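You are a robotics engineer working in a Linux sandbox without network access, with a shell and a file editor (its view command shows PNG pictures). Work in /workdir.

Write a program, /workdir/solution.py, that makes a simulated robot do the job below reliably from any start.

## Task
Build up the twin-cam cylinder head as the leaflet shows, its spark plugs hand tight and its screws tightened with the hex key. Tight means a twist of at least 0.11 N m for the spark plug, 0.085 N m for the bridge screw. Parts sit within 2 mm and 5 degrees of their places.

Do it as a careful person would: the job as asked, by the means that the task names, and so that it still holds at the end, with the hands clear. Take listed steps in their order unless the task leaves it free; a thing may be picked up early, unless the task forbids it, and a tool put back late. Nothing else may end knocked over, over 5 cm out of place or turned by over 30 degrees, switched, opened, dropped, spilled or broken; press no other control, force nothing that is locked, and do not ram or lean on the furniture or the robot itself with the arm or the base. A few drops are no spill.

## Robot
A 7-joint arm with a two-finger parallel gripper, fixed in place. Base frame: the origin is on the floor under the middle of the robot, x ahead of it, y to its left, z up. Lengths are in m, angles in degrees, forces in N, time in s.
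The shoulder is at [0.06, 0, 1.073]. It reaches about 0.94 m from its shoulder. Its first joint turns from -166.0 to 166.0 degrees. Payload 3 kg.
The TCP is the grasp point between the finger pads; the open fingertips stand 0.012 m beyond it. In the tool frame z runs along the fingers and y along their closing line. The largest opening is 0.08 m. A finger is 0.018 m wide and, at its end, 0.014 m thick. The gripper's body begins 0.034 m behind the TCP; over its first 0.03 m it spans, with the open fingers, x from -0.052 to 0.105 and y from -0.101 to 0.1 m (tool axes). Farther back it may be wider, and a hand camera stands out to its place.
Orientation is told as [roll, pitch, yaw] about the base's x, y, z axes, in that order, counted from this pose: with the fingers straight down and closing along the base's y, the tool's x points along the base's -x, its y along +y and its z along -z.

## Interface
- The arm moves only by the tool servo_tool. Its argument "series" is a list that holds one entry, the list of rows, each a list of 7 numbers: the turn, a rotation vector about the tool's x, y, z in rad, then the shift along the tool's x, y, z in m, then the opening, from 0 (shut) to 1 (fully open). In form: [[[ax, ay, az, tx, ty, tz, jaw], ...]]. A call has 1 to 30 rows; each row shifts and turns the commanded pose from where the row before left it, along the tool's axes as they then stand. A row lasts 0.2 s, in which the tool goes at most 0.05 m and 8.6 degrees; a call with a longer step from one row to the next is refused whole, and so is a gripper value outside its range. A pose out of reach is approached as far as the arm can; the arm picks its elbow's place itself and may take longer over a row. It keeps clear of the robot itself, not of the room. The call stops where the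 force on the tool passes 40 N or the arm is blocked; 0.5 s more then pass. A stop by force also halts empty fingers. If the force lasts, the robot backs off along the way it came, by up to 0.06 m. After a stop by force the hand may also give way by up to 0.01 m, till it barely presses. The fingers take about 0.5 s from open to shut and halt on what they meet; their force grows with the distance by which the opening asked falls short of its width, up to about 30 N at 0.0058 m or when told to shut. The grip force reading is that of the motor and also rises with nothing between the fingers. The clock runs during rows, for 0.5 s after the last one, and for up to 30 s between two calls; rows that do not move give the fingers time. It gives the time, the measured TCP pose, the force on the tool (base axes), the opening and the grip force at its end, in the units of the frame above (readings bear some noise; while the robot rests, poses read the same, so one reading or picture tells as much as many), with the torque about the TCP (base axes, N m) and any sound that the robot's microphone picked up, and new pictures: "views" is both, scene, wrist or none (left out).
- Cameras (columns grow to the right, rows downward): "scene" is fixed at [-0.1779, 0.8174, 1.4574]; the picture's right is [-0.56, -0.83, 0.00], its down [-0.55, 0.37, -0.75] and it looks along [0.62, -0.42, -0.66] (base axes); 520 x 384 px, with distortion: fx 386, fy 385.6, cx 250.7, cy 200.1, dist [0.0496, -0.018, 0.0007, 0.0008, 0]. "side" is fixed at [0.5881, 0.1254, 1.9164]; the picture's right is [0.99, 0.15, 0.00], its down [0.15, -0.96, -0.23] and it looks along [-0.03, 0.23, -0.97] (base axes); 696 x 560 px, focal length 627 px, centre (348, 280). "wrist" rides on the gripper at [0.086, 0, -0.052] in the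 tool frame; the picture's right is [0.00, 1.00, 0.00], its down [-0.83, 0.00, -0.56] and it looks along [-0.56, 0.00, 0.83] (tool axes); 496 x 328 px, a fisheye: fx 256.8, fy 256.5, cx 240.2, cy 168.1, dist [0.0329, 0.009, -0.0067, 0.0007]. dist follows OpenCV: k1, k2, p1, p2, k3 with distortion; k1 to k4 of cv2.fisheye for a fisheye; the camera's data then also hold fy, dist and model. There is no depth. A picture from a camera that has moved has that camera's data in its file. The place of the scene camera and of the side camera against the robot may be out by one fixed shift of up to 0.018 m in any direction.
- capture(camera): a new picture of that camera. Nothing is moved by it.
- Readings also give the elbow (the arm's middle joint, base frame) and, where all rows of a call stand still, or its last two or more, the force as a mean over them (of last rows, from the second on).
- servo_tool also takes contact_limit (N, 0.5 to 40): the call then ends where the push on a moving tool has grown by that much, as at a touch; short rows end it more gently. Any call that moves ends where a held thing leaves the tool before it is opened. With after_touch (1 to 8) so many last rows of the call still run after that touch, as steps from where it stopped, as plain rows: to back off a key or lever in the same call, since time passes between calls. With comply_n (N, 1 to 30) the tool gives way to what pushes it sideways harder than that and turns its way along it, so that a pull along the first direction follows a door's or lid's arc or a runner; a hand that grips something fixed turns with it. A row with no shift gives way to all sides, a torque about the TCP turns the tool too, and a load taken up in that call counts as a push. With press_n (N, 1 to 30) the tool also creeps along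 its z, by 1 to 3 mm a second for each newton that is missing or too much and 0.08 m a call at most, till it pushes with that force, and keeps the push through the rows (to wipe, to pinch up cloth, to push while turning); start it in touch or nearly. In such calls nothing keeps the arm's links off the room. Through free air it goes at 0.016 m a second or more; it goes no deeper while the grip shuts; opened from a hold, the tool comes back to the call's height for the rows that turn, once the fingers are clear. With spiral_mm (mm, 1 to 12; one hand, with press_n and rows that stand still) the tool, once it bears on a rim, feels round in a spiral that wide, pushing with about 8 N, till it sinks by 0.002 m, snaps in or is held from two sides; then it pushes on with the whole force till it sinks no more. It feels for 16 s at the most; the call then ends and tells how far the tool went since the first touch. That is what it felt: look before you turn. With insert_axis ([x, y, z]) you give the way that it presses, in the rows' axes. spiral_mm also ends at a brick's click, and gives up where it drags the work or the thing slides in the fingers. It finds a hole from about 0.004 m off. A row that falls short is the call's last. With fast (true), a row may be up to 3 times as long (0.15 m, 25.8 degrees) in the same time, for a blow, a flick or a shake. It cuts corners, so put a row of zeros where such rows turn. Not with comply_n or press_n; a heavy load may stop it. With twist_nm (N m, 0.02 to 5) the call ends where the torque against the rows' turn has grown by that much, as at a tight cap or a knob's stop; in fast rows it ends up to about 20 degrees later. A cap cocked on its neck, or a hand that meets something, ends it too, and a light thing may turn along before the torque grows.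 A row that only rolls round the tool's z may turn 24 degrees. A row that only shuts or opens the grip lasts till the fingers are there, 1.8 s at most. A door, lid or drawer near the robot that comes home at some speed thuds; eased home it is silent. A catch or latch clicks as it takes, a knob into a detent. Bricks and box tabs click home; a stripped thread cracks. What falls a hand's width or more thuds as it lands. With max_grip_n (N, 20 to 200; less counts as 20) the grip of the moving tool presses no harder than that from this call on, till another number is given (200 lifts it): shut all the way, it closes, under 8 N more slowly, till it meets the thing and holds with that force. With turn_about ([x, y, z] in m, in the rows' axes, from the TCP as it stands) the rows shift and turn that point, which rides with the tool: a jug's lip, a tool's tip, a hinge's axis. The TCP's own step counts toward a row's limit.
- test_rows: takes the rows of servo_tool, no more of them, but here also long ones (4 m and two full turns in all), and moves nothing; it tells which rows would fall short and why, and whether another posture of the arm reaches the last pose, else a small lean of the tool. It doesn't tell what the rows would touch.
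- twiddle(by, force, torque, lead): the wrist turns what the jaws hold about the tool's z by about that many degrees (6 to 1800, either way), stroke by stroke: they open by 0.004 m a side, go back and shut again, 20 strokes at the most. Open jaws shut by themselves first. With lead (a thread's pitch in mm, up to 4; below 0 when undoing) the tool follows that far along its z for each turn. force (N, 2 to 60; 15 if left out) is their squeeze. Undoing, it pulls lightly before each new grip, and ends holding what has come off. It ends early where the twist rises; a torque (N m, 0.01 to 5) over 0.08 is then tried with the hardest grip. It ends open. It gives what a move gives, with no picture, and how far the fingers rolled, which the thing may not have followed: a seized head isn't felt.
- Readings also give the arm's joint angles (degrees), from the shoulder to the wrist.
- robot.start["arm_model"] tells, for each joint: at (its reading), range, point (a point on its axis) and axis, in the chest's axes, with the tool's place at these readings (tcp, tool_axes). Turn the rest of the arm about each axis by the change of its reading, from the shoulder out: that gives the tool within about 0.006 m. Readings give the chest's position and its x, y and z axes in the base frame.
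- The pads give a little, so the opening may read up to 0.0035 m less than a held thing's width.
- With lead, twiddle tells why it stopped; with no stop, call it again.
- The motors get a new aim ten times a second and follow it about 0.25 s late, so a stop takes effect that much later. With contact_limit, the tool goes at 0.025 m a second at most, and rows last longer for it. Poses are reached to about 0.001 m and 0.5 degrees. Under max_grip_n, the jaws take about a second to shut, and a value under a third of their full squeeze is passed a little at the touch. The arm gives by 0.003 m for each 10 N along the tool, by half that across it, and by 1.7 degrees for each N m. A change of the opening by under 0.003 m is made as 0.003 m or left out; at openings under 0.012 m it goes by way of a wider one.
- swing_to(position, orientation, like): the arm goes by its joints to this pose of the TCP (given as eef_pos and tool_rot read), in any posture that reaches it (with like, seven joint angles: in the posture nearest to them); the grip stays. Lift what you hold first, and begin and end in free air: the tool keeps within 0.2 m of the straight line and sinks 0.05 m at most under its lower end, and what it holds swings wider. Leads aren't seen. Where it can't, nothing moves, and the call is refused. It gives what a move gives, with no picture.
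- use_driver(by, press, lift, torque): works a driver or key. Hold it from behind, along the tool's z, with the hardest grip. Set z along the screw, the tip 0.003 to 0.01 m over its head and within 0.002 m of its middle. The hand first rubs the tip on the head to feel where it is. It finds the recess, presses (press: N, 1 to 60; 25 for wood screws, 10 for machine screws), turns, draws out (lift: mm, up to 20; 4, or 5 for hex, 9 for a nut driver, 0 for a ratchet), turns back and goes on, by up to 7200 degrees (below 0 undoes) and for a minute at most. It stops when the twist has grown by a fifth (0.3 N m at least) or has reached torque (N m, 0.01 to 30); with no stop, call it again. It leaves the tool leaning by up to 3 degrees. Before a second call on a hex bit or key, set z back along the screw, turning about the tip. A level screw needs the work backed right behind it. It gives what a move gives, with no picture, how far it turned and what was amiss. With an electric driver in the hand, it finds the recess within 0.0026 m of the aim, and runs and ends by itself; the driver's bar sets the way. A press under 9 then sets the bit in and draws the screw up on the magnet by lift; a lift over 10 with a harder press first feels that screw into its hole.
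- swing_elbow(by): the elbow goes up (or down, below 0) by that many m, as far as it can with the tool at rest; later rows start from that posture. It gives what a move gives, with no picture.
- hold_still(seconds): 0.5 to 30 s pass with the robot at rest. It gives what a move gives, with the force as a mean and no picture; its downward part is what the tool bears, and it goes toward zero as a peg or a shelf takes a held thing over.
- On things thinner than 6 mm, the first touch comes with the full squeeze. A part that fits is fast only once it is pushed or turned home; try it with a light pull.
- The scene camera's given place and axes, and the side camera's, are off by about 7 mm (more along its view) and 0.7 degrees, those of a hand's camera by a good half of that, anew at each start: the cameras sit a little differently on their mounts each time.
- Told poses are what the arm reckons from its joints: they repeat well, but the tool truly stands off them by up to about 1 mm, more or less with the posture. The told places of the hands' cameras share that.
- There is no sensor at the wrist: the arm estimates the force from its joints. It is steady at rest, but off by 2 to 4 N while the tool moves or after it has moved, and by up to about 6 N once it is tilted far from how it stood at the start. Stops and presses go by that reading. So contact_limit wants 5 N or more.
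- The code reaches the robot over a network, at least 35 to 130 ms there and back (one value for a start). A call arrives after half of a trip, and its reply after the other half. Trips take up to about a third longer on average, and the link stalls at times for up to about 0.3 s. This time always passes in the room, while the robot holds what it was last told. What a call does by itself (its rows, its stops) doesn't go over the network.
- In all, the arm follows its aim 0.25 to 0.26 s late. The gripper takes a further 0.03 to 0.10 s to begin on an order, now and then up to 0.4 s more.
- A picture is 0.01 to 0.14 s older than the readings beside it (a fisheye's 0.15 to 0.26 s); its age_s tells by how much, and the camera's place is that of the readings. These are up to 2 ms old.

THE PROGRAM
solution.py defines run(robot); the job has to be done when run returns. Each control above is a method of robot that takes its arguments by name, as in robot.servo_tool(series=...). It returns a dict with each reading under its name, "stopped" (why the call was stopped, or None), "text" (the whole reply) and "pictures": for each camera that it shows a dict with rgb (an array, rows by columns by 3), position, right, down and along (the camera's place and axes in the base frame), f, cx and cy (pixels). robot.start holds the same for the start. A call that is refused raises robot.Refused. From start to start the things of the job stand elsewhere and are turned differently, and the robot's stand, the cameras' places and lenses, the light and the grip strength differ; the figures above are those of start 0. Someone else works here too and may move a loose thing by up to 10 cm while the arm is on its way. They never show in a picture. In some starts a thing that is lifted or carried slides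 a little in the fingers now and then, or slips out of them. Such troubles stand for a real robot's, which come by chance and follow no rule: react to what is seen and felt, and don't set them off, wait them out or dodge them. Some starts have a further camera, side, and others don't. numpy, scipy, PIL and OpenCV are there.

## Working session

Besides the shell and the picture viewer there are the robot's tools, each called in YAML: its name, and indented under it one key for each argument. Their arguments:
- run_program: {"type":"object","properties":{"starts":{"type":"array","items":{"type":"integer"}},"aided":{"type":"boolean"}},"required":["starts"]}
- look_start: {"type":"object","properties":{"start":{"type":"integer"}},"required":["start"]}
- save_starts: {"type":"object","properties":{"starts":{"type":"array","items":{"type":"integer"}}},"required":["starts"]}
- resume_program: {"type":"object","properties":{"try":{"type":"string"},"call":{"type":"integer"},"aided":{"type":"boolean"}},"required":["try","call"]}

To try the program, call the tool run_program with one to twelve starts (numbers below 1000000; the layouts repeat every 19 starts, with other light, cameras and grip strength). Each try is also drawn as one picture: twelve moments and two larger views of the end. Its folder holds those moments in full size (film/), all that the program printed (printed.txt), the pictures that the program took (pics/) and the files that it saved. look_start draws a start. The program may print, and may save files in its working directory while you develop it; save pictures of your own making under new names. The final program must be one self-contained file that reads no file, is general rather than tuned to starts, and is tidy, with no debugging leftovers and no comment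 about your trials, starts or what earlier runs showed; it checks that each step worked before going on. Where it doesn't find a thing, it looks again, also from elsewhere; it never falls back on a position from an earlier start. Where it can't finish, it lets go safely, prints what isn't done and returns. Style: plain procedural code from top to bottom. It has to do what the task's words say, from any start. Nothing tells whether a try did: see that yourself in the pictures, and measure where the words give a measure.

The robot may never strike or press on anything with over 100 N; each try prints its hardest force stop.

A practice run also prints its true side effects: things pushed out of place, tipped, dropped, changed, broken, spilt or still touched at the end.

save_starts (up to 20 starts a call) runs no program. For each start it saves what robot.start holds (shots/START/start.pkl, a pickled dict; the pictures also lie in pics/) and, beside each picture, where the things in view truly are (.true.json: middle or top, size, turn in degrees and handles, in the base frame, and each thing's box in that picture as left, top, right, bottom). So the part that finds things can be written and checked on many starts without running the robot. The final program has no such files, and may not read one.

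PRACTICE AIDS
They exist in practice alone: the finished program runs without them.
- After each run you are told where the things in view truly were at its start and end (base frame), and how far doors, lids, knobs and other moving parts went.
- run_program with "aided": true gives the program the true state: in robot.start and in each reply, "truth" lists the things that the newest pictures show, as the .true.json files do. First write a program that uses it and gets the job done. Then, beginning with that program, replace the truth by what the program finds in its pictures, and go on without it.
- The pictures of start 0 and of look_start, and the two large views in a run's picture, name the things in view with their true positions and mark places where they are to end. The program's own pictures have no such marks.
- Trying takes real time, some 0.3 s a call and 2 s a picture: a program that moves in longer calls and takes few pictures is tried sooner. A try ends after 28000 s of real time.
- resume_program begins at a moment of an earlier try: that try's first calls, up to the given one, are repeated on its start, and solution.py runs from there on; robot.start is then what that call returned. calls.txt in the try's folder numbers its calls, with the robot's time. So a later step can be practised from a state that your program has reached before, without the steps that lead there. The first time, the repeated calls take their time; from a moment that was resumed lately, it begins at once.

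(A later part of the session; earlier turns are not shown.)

```bash
cd /workdir; W=165 dev/lg 027_start27 340 400 "FOUND\|forget\|look_round"; echo; W=165 dev/lg 027_start31 335 385 "FOUND\|forget\|look_round"
```

```text
 341 998 lower -> -0.0008769 <-336.0 -166.6 -61.5|0.07 0.20 -0.98> off [-0.3 -0.2 -0.9]
 342 1000 grasp -> None grip(use 0 w 18) n154 open 17.1
 345 1008 lower -> 0.001471 <-325.7 -141.0 -58.8|0.21 0.08 -0.98> off [0.1 0.3 1.5]
 347 1011 find_again inlet cam<-325.3 -144.6 -61.3|1 0 0>
 353 1028 refit -> 0.6014 inlet cam<-303.0 -146.1 -63.4|-0.01 -0.07 1> [cam351 cam353 cam349] TRUE-me [ 0.5 -0. -0.3] tilt 165 me 4.0
 353 1028 refit -> 0.6926 inlet cam<-303.0 -146.1 -63.4|0.19 0.05 -0.98> [cam351 cam353 cam349] TRUE-me [ 0.5 0. -0.3] tilt 165 me 168.8
 353 1028 best_pick -> {cost=inf} 
 353 1028 best_pick -> {cost=42.63 thing=inlet cam<-303.0 -146.1 -63.4|0.19 0.05 -0.98> number=56 tool=<-302.8 -144.1 -63.8|-0.02 0.07 -1> way=} 
 353 1028 approach inlet cam<-303.0 -146.1 -63.4|0.19 0.05 -0.98> <-302.8 -144.1 -63.8|-0.02 0.07 -1> 0.0246 
 355 1038 refit -> 0.52 inlet cam<-303.2 -146.0 -63.3|0.19 0.05 -0.98> [cam355] TRUE-me [ 0.6 -0.1 -0.5] tilt 165 me 168.8
 358 1045 lower -> 0.0001926 <-303.0 -143.6 -63.4|0.01 0.07 -1> off [0.3 0.3 0.2]
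 359 1046 grasp -> None grip(use 0 w 18) n56 open 17.1
 362 1054 lower -> 0.0009341 <-336.7 -164.2 -62.9|0.07 -0.10 -0.99> off [ 1.5 -0.3 0.9]
 364 1058 find_again inlet cam<-339.1 -164.2 -62.8|0.07 -0.31 -0.95>
 370 1075 refit -> 0.627 inlet cam<-340.3 -165.1 -63.5|-0.07 0.11 0.99> [cam368 cam366 cam370] TRUE-me [ 0.3 -0.3 -0.2] tilt 159 me 7.5
 370 1075 refit -> 0.6601 inlet cam<-340.3 -165.0 -63.5|-0.04 0.74 0.67> [cam368 cam366 cam370] TRUE-me [ 0.3 -0.3 -0.3] tilt 159 me 48.1
 370 1075 best_pick -> {cost=inf} 
 370 1075 best_pick -> {cost=12.87 thing=inlet cam<-340.3 -165.0 -63.5|-0.04 0.74 0.67> number=230 tool=<-336.5 -164.1 -60.4|0.06 -0.31 -0.95> way=} 
 370 1075 approach inlet cam<-340.3 -165.0 -63.5|-0.04 0.74 0.67> <-336.5 -164.1 -60.4|0.06 -0.31 -0.95> 0.0246 
 372 1085 refit -> 0.4305 inlet cam<-339.8 -164.7 -63.4|-0.04 0.74 0.67> [cam372] TRUE-me [-0.2 -0.6 -0.4] tilt 159 me 48.1
 372 1085 find_again inlet cam<-340.3 -165.0 -63.5|-0.04 0.74 0.67>
 378 1101 refit -> 0.6251 inlet cam<-340.2 -165.2 -63.7|-0.07 0.05 1> [cam376 cam374 cam378] TRUE-me [ 0.1 -0.1 -0.1] tilt 159 me 4.9
 378 1101 refit -> 0.6508 inlet cam<-340.2 -165.2 -63.7|-0.04 0.74 0.68> [cam376 cam374 cam378] TRUE-me [ 0.1 -0.2 -0.1] tilt 159 me 47.4
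 378 1101 approach -> False 
 378 1101 best_pick -> {cost=inf} 
 378 1101 best_pick -> {cost=14.53 thing=inlet cam<-340.2 -165.2 -63.7|-0.04 0.74 0.68> number=1462 tool=<-341.4 -155.4 -44.8|0.06 -0.46 -0.89> way=} 
 378 1101 approach inlet cam<-340.2 -165.2 -63.7|-0.04 0.74 0.68> <-341.4 -155.4 -44.8|0.06 -0.46 -0.89> 0.0684 
 380 1111 refit -> 0.5357 inlet cam<-340.3 -164.5 -63.8|-0.05 0.73 0.68> [cam380] TRUE-me [ 0.2 -0.9 0. ] tilt 159 me 47.4
 383 1117 lower -> -0.0004128 <-342.1 -155.5 -45.1|0.06 -0.44 -0.90> off [-0.5 0.1 -0.4]
 384 1119 grasp -> None grip(use 1 w 61) n1462 open 60.9
 388 1131 lower -> 0.003011 <-313.5 -162.9 -40.5|-0.06 -0.34 -0.94> off [-0.1 -0.2 3. ]
 390 1134 find_again inlet cam<-314.8 -170.1 -60.1|0.07 0 1>
 397 1156 search -> None missing ['inlet cam']
 397 1156 take_stock [[-0.17 0.27 ..] [-0.02 0.35 [0.42 0.25 -0.25 -0.42]] [0.12 0.27 ..]]

 339 987 refit -> 0.74 inlet cam<-0.6 42.9 22.7|0 -0.18 0.98> [cam335 cam337 cam339] TRUE-me [-0.2 0.1 -0.3] tilt 15 me 10.2
 339 987 refit -> 0.7626 inlet cam<-0.6 42.9 22.6|0 -0.30 0.95> [cam335 cam337 cam339] TRUE-me [-0.1 0.1 -0.2] tilt 15 me 17.5
 339 987 refit -> 0.7207 inlet cam<-0.6 42.9 22.7|0 -0.18 0.98> [cam335 cam337 cam339] TRUE-me [-0.2 0.1 -0.3] tilt 15 me 10.2
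 339 987 refit -> 0.7635 inlet cam<-0.6 42.9 22.6|0 -0.30 0.95> [cam335 cam337 cam339] TRUE-me [-0.2 0.1 -0.2] tilt 15 me 17.7
 339 987 refit -> 0.6967 inlet cam<-0.6 42.9 22.7|0 -0.16 0.99> [cam335 cam337 cam339] TRUE-me [-0.1 0.1 -0.4] tilt 15 me 9.3
 339 987 refit -> 0.7618 inlet cam<-0.6 42.9 22.6|0 -0.30 0.95> [cam335 cam337 cam339] TRUE-me [-0.1 0.1 -0.2] tilt 15 me 17.6
 339 987 second_look -> False 
 339 987 best_pick -> {cost=inf} 
 339 987 best_pick -> {cost=8.438 thing=inlet cam<-0.6 42.9 22.6|0 -0.30 0.95> number=115 tool=<-2.6 42.9 22.1|0 0 -1> way=} 
 339 987 approach inlet cam<-0.6 42.9 22.6|0 -0.30 0.95> <-2.6 42.9 22.1|0 0 -1> 0.0246 
 341 1002 refit -> 0.7083 inlet cam<-1.0 43.0 22.5|0 -0.30 0.95> [cam341] TRUE-me [ 0.3 0. -0.2] tilt 15 me 17.7
 341 1002 approach -> False 
 341 1002 best_pick -> {cost=inf} 
 341 1002 best_pick -> {cost=7.935 thing=inlet cam<-1.0 43.0 22.5|0 -0.21 0.98> number=119 tool=<-3.0 43.0 22.0|0 0.11 -0.99> way=} 
 341 1002 approach inlet cam<-1.0 43.0 22.5|0 -0.21 0.98> <-3.0 43.0 22.0|0 0.11 -0.99> 0.0246 
 343 1006 refit -> 0.6902 inlet cam<-1.2 42.8 22.6|0 -0.21 0.98> [cam343] TRUE-me [ 0.4 0.2 -0.2] tilt 15 me 12.2
 346 1012 lower -> 0.0008501 <-3.1 42.9 22.9|-0.01 0.13 -0.99> off [0. 0. 0.9]
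 347 1013 grasp -> None grip(use 0 w 18) n119 open 17.5
 349 1015 PRINT Trying again: the arm did not get there: None
 349 1015 recover
 349 1015 put_aside
 353 1027 lower -> 0.01145 <236.6 -24.6 -52.4|0.07 0.11 -0.99> off [-0. 0.5 11.5]
 355 1029 find_again inlet cam<234.7 -24.6 -52.9|-0.07 0 1>
 362 1052 refit -> 0.7219 inlet cam<239.7 -23.0 -63.6|-0.07 0.12 0.99> [cam362 cam357 cam359] TRUE-me [-0.5 0.2 -0. ] tilt 10 me 8.2
 362 1052 refit -> 0.7255 inlet cam<239.7 -23.0 -63.5|-0.07 0.14 0.99> [cam362 cam357 cam359] TRUE-me [-0.5 0.2 -0. ] tilt 10 me 8.9
 362 1052 best_pick -> {cost=0.6129 thing=inlet cam<239.7 -23.0 -63.5|-0.07 0.14 0.99> number=0 tool=<241.7 -23.0 -63.9|0.07 -0.14 -0.99> way=} 
 362 1052 approach inlet cam<239.7 -23.0 -63.5|-0.07 0.14 0.99> <241.7 -23.0 -63.9|0.07 -0.14 -0.99> 0.0246 
 365 1068 refit -> 0.6471 inlet cam<239.4 -22.8 -63.5|-0.07 0.14 0.99> [cam365] TRUE-me [-0.3 -0. -0.1] tilt 10 me 8.9
 368 1074 lower -> -0.0009057 <241.3 -23.2 -64.8|0.07 -0.14 -0.99> off [-0.4 -0.1 -0.9]
 369 1076 grasp -> None grip(use 0 w 18) n0 open 17.6
 370 1076 insert <-2.0 43.0 22.0|0 0 -1> 0.011
 371 1081 * servo_tool <74.4 31.8 94.6|0.04 -0.05 -1> stopped in row 20: the held thing left the tool; the commanded pose is now the measured one
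 371 1081 PRINT Trying again: the inlet cam has slipped out of the fingers
 371 1081 recover
 372 1083 find_again inlet cam<75.3 33.3 96.0|-0.04 0.05 1>
 379 1104 search -> None missing ['inlet cam']
 379 1104 take_stock [[-0.17 0.27 ..] [-0.02 0.35 [0.42 0.25 -0.25 -0.42]] [0.12 0.27 ..]]
```

```bash
cd /workdir; grep -H "gauge.*TRUE\|grasp" runs/027_start{25,28,2,31,22,24,30,14}/log.txt runs/026_start2*/log.txt | grep -B1 "gauge" | grep -A1 "w 18" | grep -v "^--" | sed 's/runs.02._start//; s/.log.txt//; s/  */ /g' | cut -c1-150 | paste - - | sed 's/grasp -> None grip//; s/\t[0-9]*: [0-9]* [0-9]* gauge//' | awk '{ $3=""; print }' | grep -v "open 18\." | head -50; W=150 dev/lg 027_start31 318 333; awk '$1>=346 && $1<=350' runs/027_start31/all.txt | cut -c1-200
```

```text
25: 375  (use 0 w 18) n1 open 17.6 -> 0.008899 cam378 TRUE-me [ 1.3 0.1 -0.1] tilt 18 me 9.7 held-nominal [0.2 0.2 0.4]
25: 396  (use 0 w 18) n116 open 17.3 -> 0.005363 cam399 TRUE-me [ 0.4 -0.6 -0.4] tilt 10 me 9.0 held-nominal [ 1.8 -0.1 0.2]
25: 415  (use 0 w 18) n122 open 17.5 -> 0.006153 cam418 TRUE-me [ 0.7 0.7 -0.5] tilt 14 me 10.8 held-nominal [ 0.6 -0. -0.7]
25: 440  (use 0 w 18) n2 open 17.5 -> 0.004998 cam443 TRUE-me [ 0.4 1. -0.9] tilt 12 me 8.8 held-nominal [ 0. -0.1 -0.6]
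25: 460  (use 0 w 18) n246 open 17.3 -> 0 cam463 TRUE-me [ 0.3 0.5 -0.2] tilt 4 me 0.4 held-nominal [-0. 0. -0.2]
25: 485  (use 0 w 18) n3 open 17.5 -> 0 cam488 TRUE-me [-1.3 -0.1 -0.2] tilt 1 me 0.2 held-nominal [ 0.3 0. -0.1]
25: 499  (use 0 w 18) n0 open 17.6 -> 0 cam502 TRUE-me [ 0.1 -0.9 -0. ] tilt 0 me 0.2 held-nominal [ 0.2 0. -0.3]
25: 522  (use 0 w 18) n0 open 17.6 -> 0 cam525 TRUE-me [-0.2 -0.6 -0.4] tilt 0 me 0.2 held-nominal [0.4 0. 1. ]
28:1103 3007  0 w 18) n123 open 17.6 28:1106 3013 gauge -> 0 cam1106 TRUE-me [ -9.5 1.3 -12.1] tilt 17 me 0.5 held-nominal [-0.1 0. -0. ]
28:1132 3078  0 w 18) n0 open 17.6 28:1135 3083 gauge -> 0.006467 cam1135 TRUE-me [ 3.3 -0.2 -2.4] tilt 14 me 10.6 held-nominal [ 3.1 -0.1 1.5]
28:1152 3130  0 w 18) n354 open 17.3 28:1155 3138 gauge -> 0.006882 cam1155 TRUE-me [-1.4 -0.3 -0. ] tilt 15 me 11.5 held-nominal [-1.4 0.1 -0.5]
2: 610  (use 0 w 18) n416 open 17.6 -> 0.007652 cam613 TRUE-me [ 1.3 -0.2 0.1] tilt 13 me 9.2 held-nominal [-1.3 -0. -1.1]
2: 631  (use 0 w 18) n0 open 17.6 -> 0 cam634 TRUE-me [ 0.6 0.4 -0.1] tilt 1 me 0.2 held-nominal [-0. 0. -0.2]
2: 645  (use 0 w 18) n1 open 17.6 -> 0 cam648 TRUE-me [-0.3 -0.3 -0.1] tilt 1 me 0.3 held-nominal [1. 0. 0.5]
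2: 662  (use 0 w 18) n1 open 17.6 -> 0 cam665 TRUE-me [-0.1 0.1 0.4] tilt 0 me 0.1 held-nominal [-0.6 0. 1.1]
2: 684  (use 0 w 18) n27 open 17.6 -> 0 cam687 TRUE-me [0.4 0.1 0.5] tilt 0 me 0.3 held-nominal [-0.4 0. 0. ]
31: 320  (use 0 w 18) n1 open 17.6 -> 0 cam323 TRUE-me [-0.3 0.2 -4.3] tilt 21 me 0.6 held-nominal [0.1 0. 0.5]
22: 532  (use 0 w 18) n0 open 17.4 -> 0 cam535 TRUE-me [-1.4 -1. -0.4] tilt 2 me 0.4 held-nominal [0.6 0. 0.6]
22: 549  (use 0 w 18) n1 open 17.4 -> 0 cam552 TRUE-me [ 0. -0.1 -1.3] tilt 1 me 0.2 held-nominal [0.2 0. 0.1]
22: 563  (use 0 w 18) n1 open 17.7 -> 0 cam566 TRUE-me [-0.1 -0.8 -1.1] tilt 1 me 0.4 held-nominal [0.3 0. 0.3]
22: 585  (use 0 w 18) n1 open 17.7 -> 0 cam588 TRUE-me [-0.3 -0.4 -0.9] tilt 0 me 0.3 held-nominal [ 0.2 0. -0.2]
24: 351  (use 0 w 18) n1 open 17.5 -> 0 cam354 TRUE-me [-0.1 0.2 -1. ] tilt 0 me 0.4 held-nominal [-0. 0. -0.3]
24: 367  (use 0 w 18) n7 open 17.2 -> 0 cam370 TRUE-me [-0.2 0.6 -0.8] tilt 1 me 0.3 held-nominal [-0.6 0. -0.8]
24: 384  (use 0 w 18) n0 open 17.5 -> 0 cam387 TRUE-me [ 0.4 -0.2 0.2] tilt 0 me 0.1 held-nominal [-0.7 0. 0.3]
24: 407  (use 0 w 18) n7 open 17.5 -> 0 cam410 TRUE-me [ 0.6 -0.5 0.3] tilt 0 me 0.3 held-nominal [-0.3 0. -0.1]
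30: 320  (use 0 w 18) n1 open 17.5 -> 0 cam323 TRUE-me [ 0.2 -0.6 -0.5] tilt 2 me 0.6 held-nominal [-0.1 0. -0.5]
30: 337  (use 0 w 18) n1 open 17.5 -> 0 cam340 TRUE-me [-0.2 -0.7 -1.4] tilt 1 me 0.1 held-nominal [-0.2 0. -0.7]
30: 366  (use 0 w 18) n0 open 17.5 -> 0 cam370 TRUE-me [ 0.3 -0.9 -0.6] tilt 0 me 0.1 held-nominal [-0.1 0. 1. ]
30: 403  (use 0 w 18) n2 open 17.5 -> 0 cam406 TRUE-me [ 0.3 -0.5 -0.7] tilt 0 me 0.1 held-nominal [-0.2 0. -0.4]
14: 325  (use 0 w 18) n1 open 17.4 -> 0 cam328 TRUE-me [ 0.1 -0. -0.3] tilt 1 me 0.4 held-nominal [-0.5 0. -0.4]
14: 342  (use 0 w 18) n5 open 17.0 -> 0 cam345 TRUE-me [-0.2 -0.1 -0.2] tilt 1 me 0.2 held-nominal [0. 0. 0.1]
14: 358  (use 0 w 18) n0 open 17.7 -> 0 cam361 TRUE-me [0.1 0.8 0.2] tilt 0 me 0.3 held-nominal [0.5 0. 0.1]
14: 381  (use 0 w 18) n0 open 17.7 -> 0 cam384 TRUE-me [0.1 0.5 0.2] tilt 0 me 0.2 held-nominal [0.1 0. 0.2]
20: 340  (use 0 w 18) n1 open 17.7 -> 0 cam343 TRUE-me [-0.8 -0.5 -5.4] tilt 21 me 0.9 held-nominal [-0.1 0. 0.1]
20: 383  (use 0 w 18) n118 open 17.5 -> 0.007161 cam386 TRUE-me [ 0.2 -0.8 -1.5] tilt 15 me 11.6 held-nominal [ 1.4 -0.1 -0. ]
20: 405  (use 0 w 18) n1 open 17.5 -> 0 cam408 TRUE-me [-0.5 -0.8 -1.7] tilt 2 me 0.3 held-nominal [-0.5 0. -0.2]
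20: 432  (use 0 w 18) n2 open 17.5 -> 0 cam435 TRUE-me [-1.9 -0.7 -0.9] tilt 1 me 0.4 held-nominal [ 0.5 0. -0.3]
20: 449  (use 0 w 18) n1 open 17.7 -> 0 cam452 TRUE-me [-0.3 -0.7 -0.7] tilt 0 me 0.1 held-nominal [-0.4 0. 0.2]
20: 471  (use 0 w 18) n34 open 17.7 -> 0 cam474 TRUE-me [-0.9 -0.4 -1.3] tilt 0 me 0.3 held-nominal [-0.8 0. -0.8]
29: 324  (use 0 w 18) n1 open 17.6 -> 0 cam327 TRUE-me [-0.1 -0.2 -0.2] tilt 1 me 0.4 held-nominal [-0.5 0. 0. ]
29: 341  (use 0 w 18) n0 open 17.5 -> 0 cam344 TRUE-me [-1.1 0.4 -0.4] tilt 2 me 0.2 held-nominal [0.2 0. 0.4]
29: 358  (use 0 w 18) n0 open 17.6 -> 0 cam361 TRUE-me [ 0.4 -1.3 -0.5] tilt 0 me 0.2 held-nominal [ 0.3 0. -0.4]
29: 381  (use 0 w 18) n0 open 17.6 -> 0 cam384 TRUE-me [ 0.6 -0.5 -0.1] tilt 0 me 0.1 held-nominal [0.5 0. 0.2]
 319 940 lower -> 0.0004488 <-267.3 -28.9 -46.1|0 0.01 -1> off [-0.7 -0.3 0.4]
 320 941 grasp -> None grip(use 0 w 18) n1 open 17.6
 321 942 insert <-2.0 43.0 22.0|0 0 -1> 0.011
 323 947 gauge -> 0 cam323 TRUE-me [-0.3 0.2 -4.3] tilt 21 me 0.6 held-nominal [0.1 0. 0.5]
 329 957 lower -> 0.002739 <-1.2 43.1 25.2|0 0.01 -1> off [ 0.8 -0.6 2.7]
 330 965 * servo_tool <-2.4 43.2 25.2|-0.02 -0.01 -1> the tool went since the first touch: [-0.001, 0.0008, 0.0003] | stopped in row 8: it sank and be
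 333 970 refit -> 0.6266 inlet cam<-1.6 42.8 22.4|0.02 0 1> [cam333] TRUE-me [ 0.8 0.2 -0.2] tilt 15 me 1.0
 333 970 sits -> False 
346 servo_tool 1011.9 <-3.1 42.9 22.9|-0.01 0.13 -0.99> rot [ -7.4  -0.3 135. ] F [0.2 1.6 2.8] T [-0.26, 0.02, 0.22] open 24.5 g 0.0 J [ 24  36  17 107 -16  32 -85] {'contact_limit': 6} 14 
347 servo_tool 1013.3 <-3.1 42.9 23.0|-0.01 0.13 -0.99> rot [ -7.4  -0.3 135. ] F [0.7 1.8 3. ] T [-0.2, 0.08, 0.25] open 17.5 g 27.1 J [ 24  36  17 107 -16  32 -85] {} 3 
348 servo_tool 1014.4 <-4.7 42.7 37.8|-0.01 0.12 -0.99> rot [ -6.9  -0.3 135.6] F [  0.3   5.9 -19.4] T [-0.28, -0.14, 0.33] open 17.4 g 26.9 J [ 23  34  18 107 -16  34 -85] {} 2 
349 servo_tool 1015.2 <-4.6 41.5 55.3|-0.01 0.13 -0.99> rot [ -7.5  -0.3 135.4] F [-6.1  1.6 -6.8] T [-0.18, 0.32, 0.43] open 17.4 g 26.6 J [ 22  32  19 108 -15  35 -86] {} 1 
350 servo_tool 1022.8 <239.3 -27.1 -31.6|0.08 0.12 -0.99> rot [  6.9  -4.3 -45.9] F [-1.2  2.1 -2.4] T [-0.36, -0.17, 0.33] open 17.2 g 26.7 J [ 32  42 -14 106  17  26  53] {} 29 
```

```bash
cd /workdir; wc -l src/*; cat src/10_geometry* src/20_arm*
```

```text
  154 src/10_geometry.py
  142 src/20_arm.py
  100 src/30_edges.py
  170 src/35_shapes.py
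  135 src/40_head.py
   55 src/45_find_head.py
  240 src/50_survey.py
  234 src/60_plan.py
  113 src/65_move.py
  304 src/70_handle.py
  131 src/75_drag.py
  221 src/80_job.py
 1999 total
"""Builds up the twin-cam cylinder head: plugs, tappets, camshafts, bridges, screws.

Lengths are in m and angles in degrees; a pose is a 4 x 4 matrix in the base frame.
"""
import cv2
import numpy as np
from scipy.ndimage import gaussian_filter1d, maximum_filter1d
from scipy.optimize import least_squares
from scipy.spatial import ConvexHull
from scipy.spatial.transform import Rotation

X, Y, Z = np.eye(3)
SHOULDER = np.array([0.06, 0.0, 1.073])

arm = {}        # the robot, its newest readings and its kinematics
room = {}       # the camera's mount, the head's pose, the bench's height
things = []     # what has been found: kind, pose, and whether it is fitted


class Trouble(Exception):
    """A step did not work out, and may be tried again."""


class Lost(Exception):
    """The job cannot be finished."""


# ---------------------------------------------------------------- poses

def unit(v):
    v = np.asarray(v, float)
    return v / (np.linalg.norm(v, axis=-1, keepdims=True) + 1e-12)


def frame(rotation=np.eye(3), place=(0, 0, 0)):
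    pose = np.eye(4)
    pose[:3, :3], pose[:3, 3] = rotation, place
    return pose


def shift(*place):
    return frame(place=np.ravel(place))


def turn(axis, degrees):
    return frame(Rotation.from_rotvec(unit(axis) * np.radians(degrees)).as_matrix())


def nudge(x):
    """The pose of a shift x[:3] and a rotation vector x[3:6] (rad)."""
    return frame(Rotation.from_rotvec(x[3:6]).as_matrix(), x[:3])


def inverse(pose):
    return np.linalg.inv(pose)


def apply(pose, points):
    return np.asarray(points, float) @ pose[:3, :3].T + pose[:3, 3]


def angle(a, b):
    return np.degrees(np.arccos(np.clip((unit(a) * unit(b)).sum(-1), -1, 1)))


def heading(v):
    return np.degrees(np.arctan2(v[1], v[0]))


def wrap(degrees):
    return (degrees + 180) % 360 - 180


def azimuth(place):
    return heading(place - SHOULDER)


def radius(place):
    return np.linalg.norm((place - SHOULDER)[..., :2], axis=-1)


def apart(a, b):
    """How far two poses differ: m and degrees."""
    d = inverse(a) @ b
    return np.linalg.norm(d[:3, 3]), np.degrees(Rotation.from_matrix(d[:3, :3]).magnitude())


def swing(a, b):
    """The shortest turn that takes direction a to direction b."""
    across = np.cross(a, b)
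    return turn(across if np.linalg.norm(across) > 1e-9 else X, angle(a, b))


DOWN = turn(Y, 180)     # the tool with its fingers straight down


def posture(place, spin, lean=0.0):
    """A tool pose: spun from the radial direction, its fingers leaning outward."""
    return shift(place) @ turn(Z, azimuth(place)) @ turn(Y, -lean) @ turn(Z, spin) @ DOWN


# ---------------------------------------------------------------- cameras

def camera(picture):
    axes = np.array([picture['right'], picture['down'], picture['along']], float).T
    return dict(rgb=picture['rgb'].astype(np.float32),
                pose=frame(Rotation.from_matrix(axes).as_matrix(), picture['position']),
                focal=np.array([picture['f'], picture.get('fy', picture['f'])]),
                centre=np.array([picture['cx'], picture['cy']]),
                dist=np.array(picture.get('dist', np.zeros(5)), float),
                fisheye=picture.get('model') == 'fisheye')


def project(cam, points):
    q = apply(inverse(cam['pose']), points)
    k, r = cam['dist'], np.hypot(q[..., 0], q[..., 1]) + 1e-12
    if cam['fisheye']:
        t = np.minimum(np.arctan2(r, q[..., 2]), 1.45)
        bent = t * (1 + k[0] * t ** 2 + k[1] * t ** 4 + k[2] * t ** 6 + k[3] * t ** 8)
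    else:
        t = np.minimum(r / np.maximum(q[..., 2], 1e-6), 1.5)
        bent = t * (1 + k[0] * t ** 2 + k[1] * t ** 4)
    return cam['centre'] + cam['focal'] * q[..., :2] * (bent / r)[..., None]


def rays(cam, pixels):
    u = (np.asarray(pixels, float) - cam['centre']) / cam['focal']
    k, bent = cam['dist'], np.linalg.norm(u, axis=-1) + 1e-12
    t = bent
    for _ in range(8):
        higher = k[2] * t ** 6 + k[3] * t ** 8 if cam['fisheye'] else 0
        t = bent / (1 + k[0] * t ** 2 + k[1] * t ** 4 + higher)
    t = t if cam['fisheye'] else np.arctan(t)
    local = np.concatenate([u * (np.sin(t) / bent)[..., None], np.cos(t)[..., None]], -1)
    return local @ cam['pose'][:3, :3].T


def on_level(cam, pixels, z):
    way, eye = rays(cam, pixels), cam['pose'][:3, 3]
    return eye + way * ((z - eye[2]) / np.minimum(way[..., 2], -1e-3))[..., None]


def sample(image, pixels):
    """The image's values at these pixels; zero outside it."""
    flat = pixels.reshape(int(np.prod(pixels.shape[:-2])), pixels.shape[-2], 2).astype(np.float32)
    values = cv2.remap(image, flat[..., 0], flat[..., 1], cv2.INTER_LINEAR) if flat.size else np.zeros(0)
    return values.reshape(pixels.shape[:-1] + image.shape[2:])


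def grid(half_x, half_y, step):
    x, y = np.meshgrid(np.arange(-half_x, half_x + step / 2, step), np.arange(-half_y, half_y + step / 2, step))
    return np.stack([x, y, 0 * x], -1)


# ---------------------------------------------------------------- the arm

def call(name, **arguments):
    """Use one of the robot's controls and keep its readings."""
    try:
        reply = getattr(arm['robot'], name)(**arguments)
    except arm['robot'].Refused as refusal:
        raise Trouble(refusal)
    take_readings(reply)
    return reply


def take_readings(reply):
    if 'eef_pos' in reply:
        rotation = Rotation.from_euler('xyz', reply['tool_rot'], degrees=True).as_matrix()
        arm.update(pose=frame(rotation, reply['eef_pos']) @ DOWN, opening=reply['opening'],
                   force=np.array(reply['wrist_force']), joints=np.array(reply['joint angles']))


def chain(joints):
    """Tool poses, joint axes and joint points for rows of joint angles."""
    model = arm['model']
    rotation, offset = np.tile(np.eye(3), (len(joints), 1, 1)), np.tile(arm['chest'], (len(joints), 1))
    axes, points = [], []
    for j in range(7):
        axes.append(rotation @ unit(model['axis'][j]))
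        points.append(rotation @ np.array(model['point'][j]) + offset)
        step = Rotation.from_rotvec(axes[j] * np.radians(joints[:, j:j + 1] - model['at'][j])).as_matrix()
        rotation = step @ rotation
        offset = np.einsum('nij,nj->ni', step, offset - points[j]) + points[j]
    poses = np.tile(np.eye(4), (len(joints), 1, 1))
    poses[:, :3, :3] = rotation @ Rotation.from_matrix(np.array(model['tool_axes']).T).as_matrix()
    poses[:, :3, 3] = rotation @ np.array(model['tcp']) + offset
    return poses, np.stack(axes, 1), np.stack(points, 1)


def spin_of(pose):
    """The tool's turn about its own axis, counted from the radial direction, within the last joint's range."""
    upright = swing(pose[:3, 2], -Z) @ pose
    return wrap(heading(-upright[:3, 0]) - azimuth(pose[:3, 3]) - 45) + 45


def solve_joints(poses, seeds=None):
    """Joint angles, elbow up, for each tool pose, and whether the pose is reached well inside the joints' ranges."""
    poses = np.array(poses)
    low, high = np.array(arm['model']['range']).T + [[7], [-7]]
    high[3], low[3] = 168, 29
    easy = np.array([[azimuth(p[:3, 3]), 30, 0, 105, 0, 50, -spin_of(p)] for p in poses])
    joints = np.clip(easy if seeds is None else seeds, low, high)
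    for n in range(45):
        now, axes, points = chain(joints)
        miss = np.concatenate([poses[:, :3, 3] - now[:, :3, 3], 0.2 * Rotation.from_matrix(
            poses[:, :3, :3] @ now[:, :3, :3].transpose(0, 2, 1)).as_rotvec()], 1)
        slope = np.concatenate([np.cross(axes, now[:, None, :3, 3] - points), 0.2 * axes], 2).transpose(0, 2, 1)
        pull = np.radians(easy - joints) * np.array([0.1, 0, 0.3, 0, 0.05, 0, 0]) * (n < 25 and seeds is None)
        free = np.ones_like(joints)
        for _ in range(2):
            used = slope * free[:, None]
            rest = miss - np.einsum('nij,nj->ni', used, pull)
            gain = np.linalg.solve(used @ used.transpose(0, 2, 1) + 2e-4 * np.eye(6), rest[..., None])
            step = np.degrees((used.transpose(0, 2, 1) @ gain)[..., 0] + pull * free)
            free = free * ~(((joints <= low) & (step < 0)) | ((joints >= high) & (step > 0)))
        step *= np.minimum(1, 15 / (np.abs(step).max(1, keepdims=True) + 1e-9))
        joints = np.clip(joints + step, low, high)
    return joints, np.linalg.norm(miss, axis=1) < 0.0004


def rows_along(poses, step=0.04, start=None):
    """Rows that take the tool through these poses in straight lines."""
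    rows, here = [], arm['pose'] if start is None else start
    for goal in poses:
        spin = Rotation.from_matrix(here[:3, :3].T @ goal[:3, :3]).as_rotvec()
        way = goal[:3, 3] - here[:3, 3]
        n = int(max(1, np.ceil(np.linalg.norm(way) / step), np.ceil(np.degrees(np.linalg.norm(spin)) / 8)))
        for i in range(n):
            axes = here[:3, :3] @ Rotation.from_rotvec(spin * i / n).as_matrix()
            rows.append([*map(float, spin / n), *map(float, axes.T @ way / n), arm['jaw']])
        here = goal
    return rows


def still(n=1):
    return [[0.0] * 6 + [arm['jaw']] for _ in range(n)]


def send(rows, **options):
    for i in range(0, len(rows), 30):
        reply = call('servo_tool', series=[rows[i:i + 30]], **options)
        if reply['stopped']:
            break
    return reply


def move(*poses, step=0.04):
    """Go through free air in straight lines."""
    for way in (poses, poses[-1:]):
        reply = send(rows_along(way, step))
        off, askew = apart(arm['pose'], poses[-1])
        if reply['stopped'] or off > 0.03:
            break
        if off < 0.004 and askew < 2:
            return
    raise Trouble('the arm did not get there: %s' % reply['stopped'])


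def settle(goal, tolerance=0.0004):
    """Come to a pose exactly. The arm ignores very short steps, so it comes in anew from a little above."""
    for _ in range(4):
        off, askew = apart(arm['pose'], goal)
        if off < tolerance and askew < 0.3:
            return
        above = shift(0, 0, 0.004) @ goal
        wide = [above @ turn((1, 1, 1), 1.5)] if askew >= 0.3 else []
        if send(rows_along(wide + [above, goal]) + still())['stopped']:
            raise Trouble('the arm met something')


def set_jaws(opening, **options):
    arm['jaw'] = float(np.clip(opening / 0.08, 0, 1))
    return send(still(3), **options)


def lower(goal, limit=6):
    """Go slowly to a pose, and stop at a touch. Tells how far above that pose the tool ends."""
    for _ in range(2):
        way = arm['pose'][:3, 3] - goal[:3, 3]
        near = shift(way * min(1, 0.008 / np.linalg.norm(way))) @ goal
        rows = rows_along([near], 0.004) if np.linalg.norm(way) > 0.009 else []
        send(rows + rows_along([goal], 0.0015, near if rows else None), contact_limit=limit)
        short = arm['pose'][2, 3] - goal[2, 3]
        if short < 0.002:
            break
    return short


def push_down(force, rows=None, **options):
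    """Press straight down with a force, through some rows or at rest."""
    return send(rows or still(8), press_n=force, insert_axis=(-arm['pose'][2, :3]).tolist(), **options)


def rise(height, way=Z):
    move(shift(height * way) @ arm['pose'], step=0.015)
```

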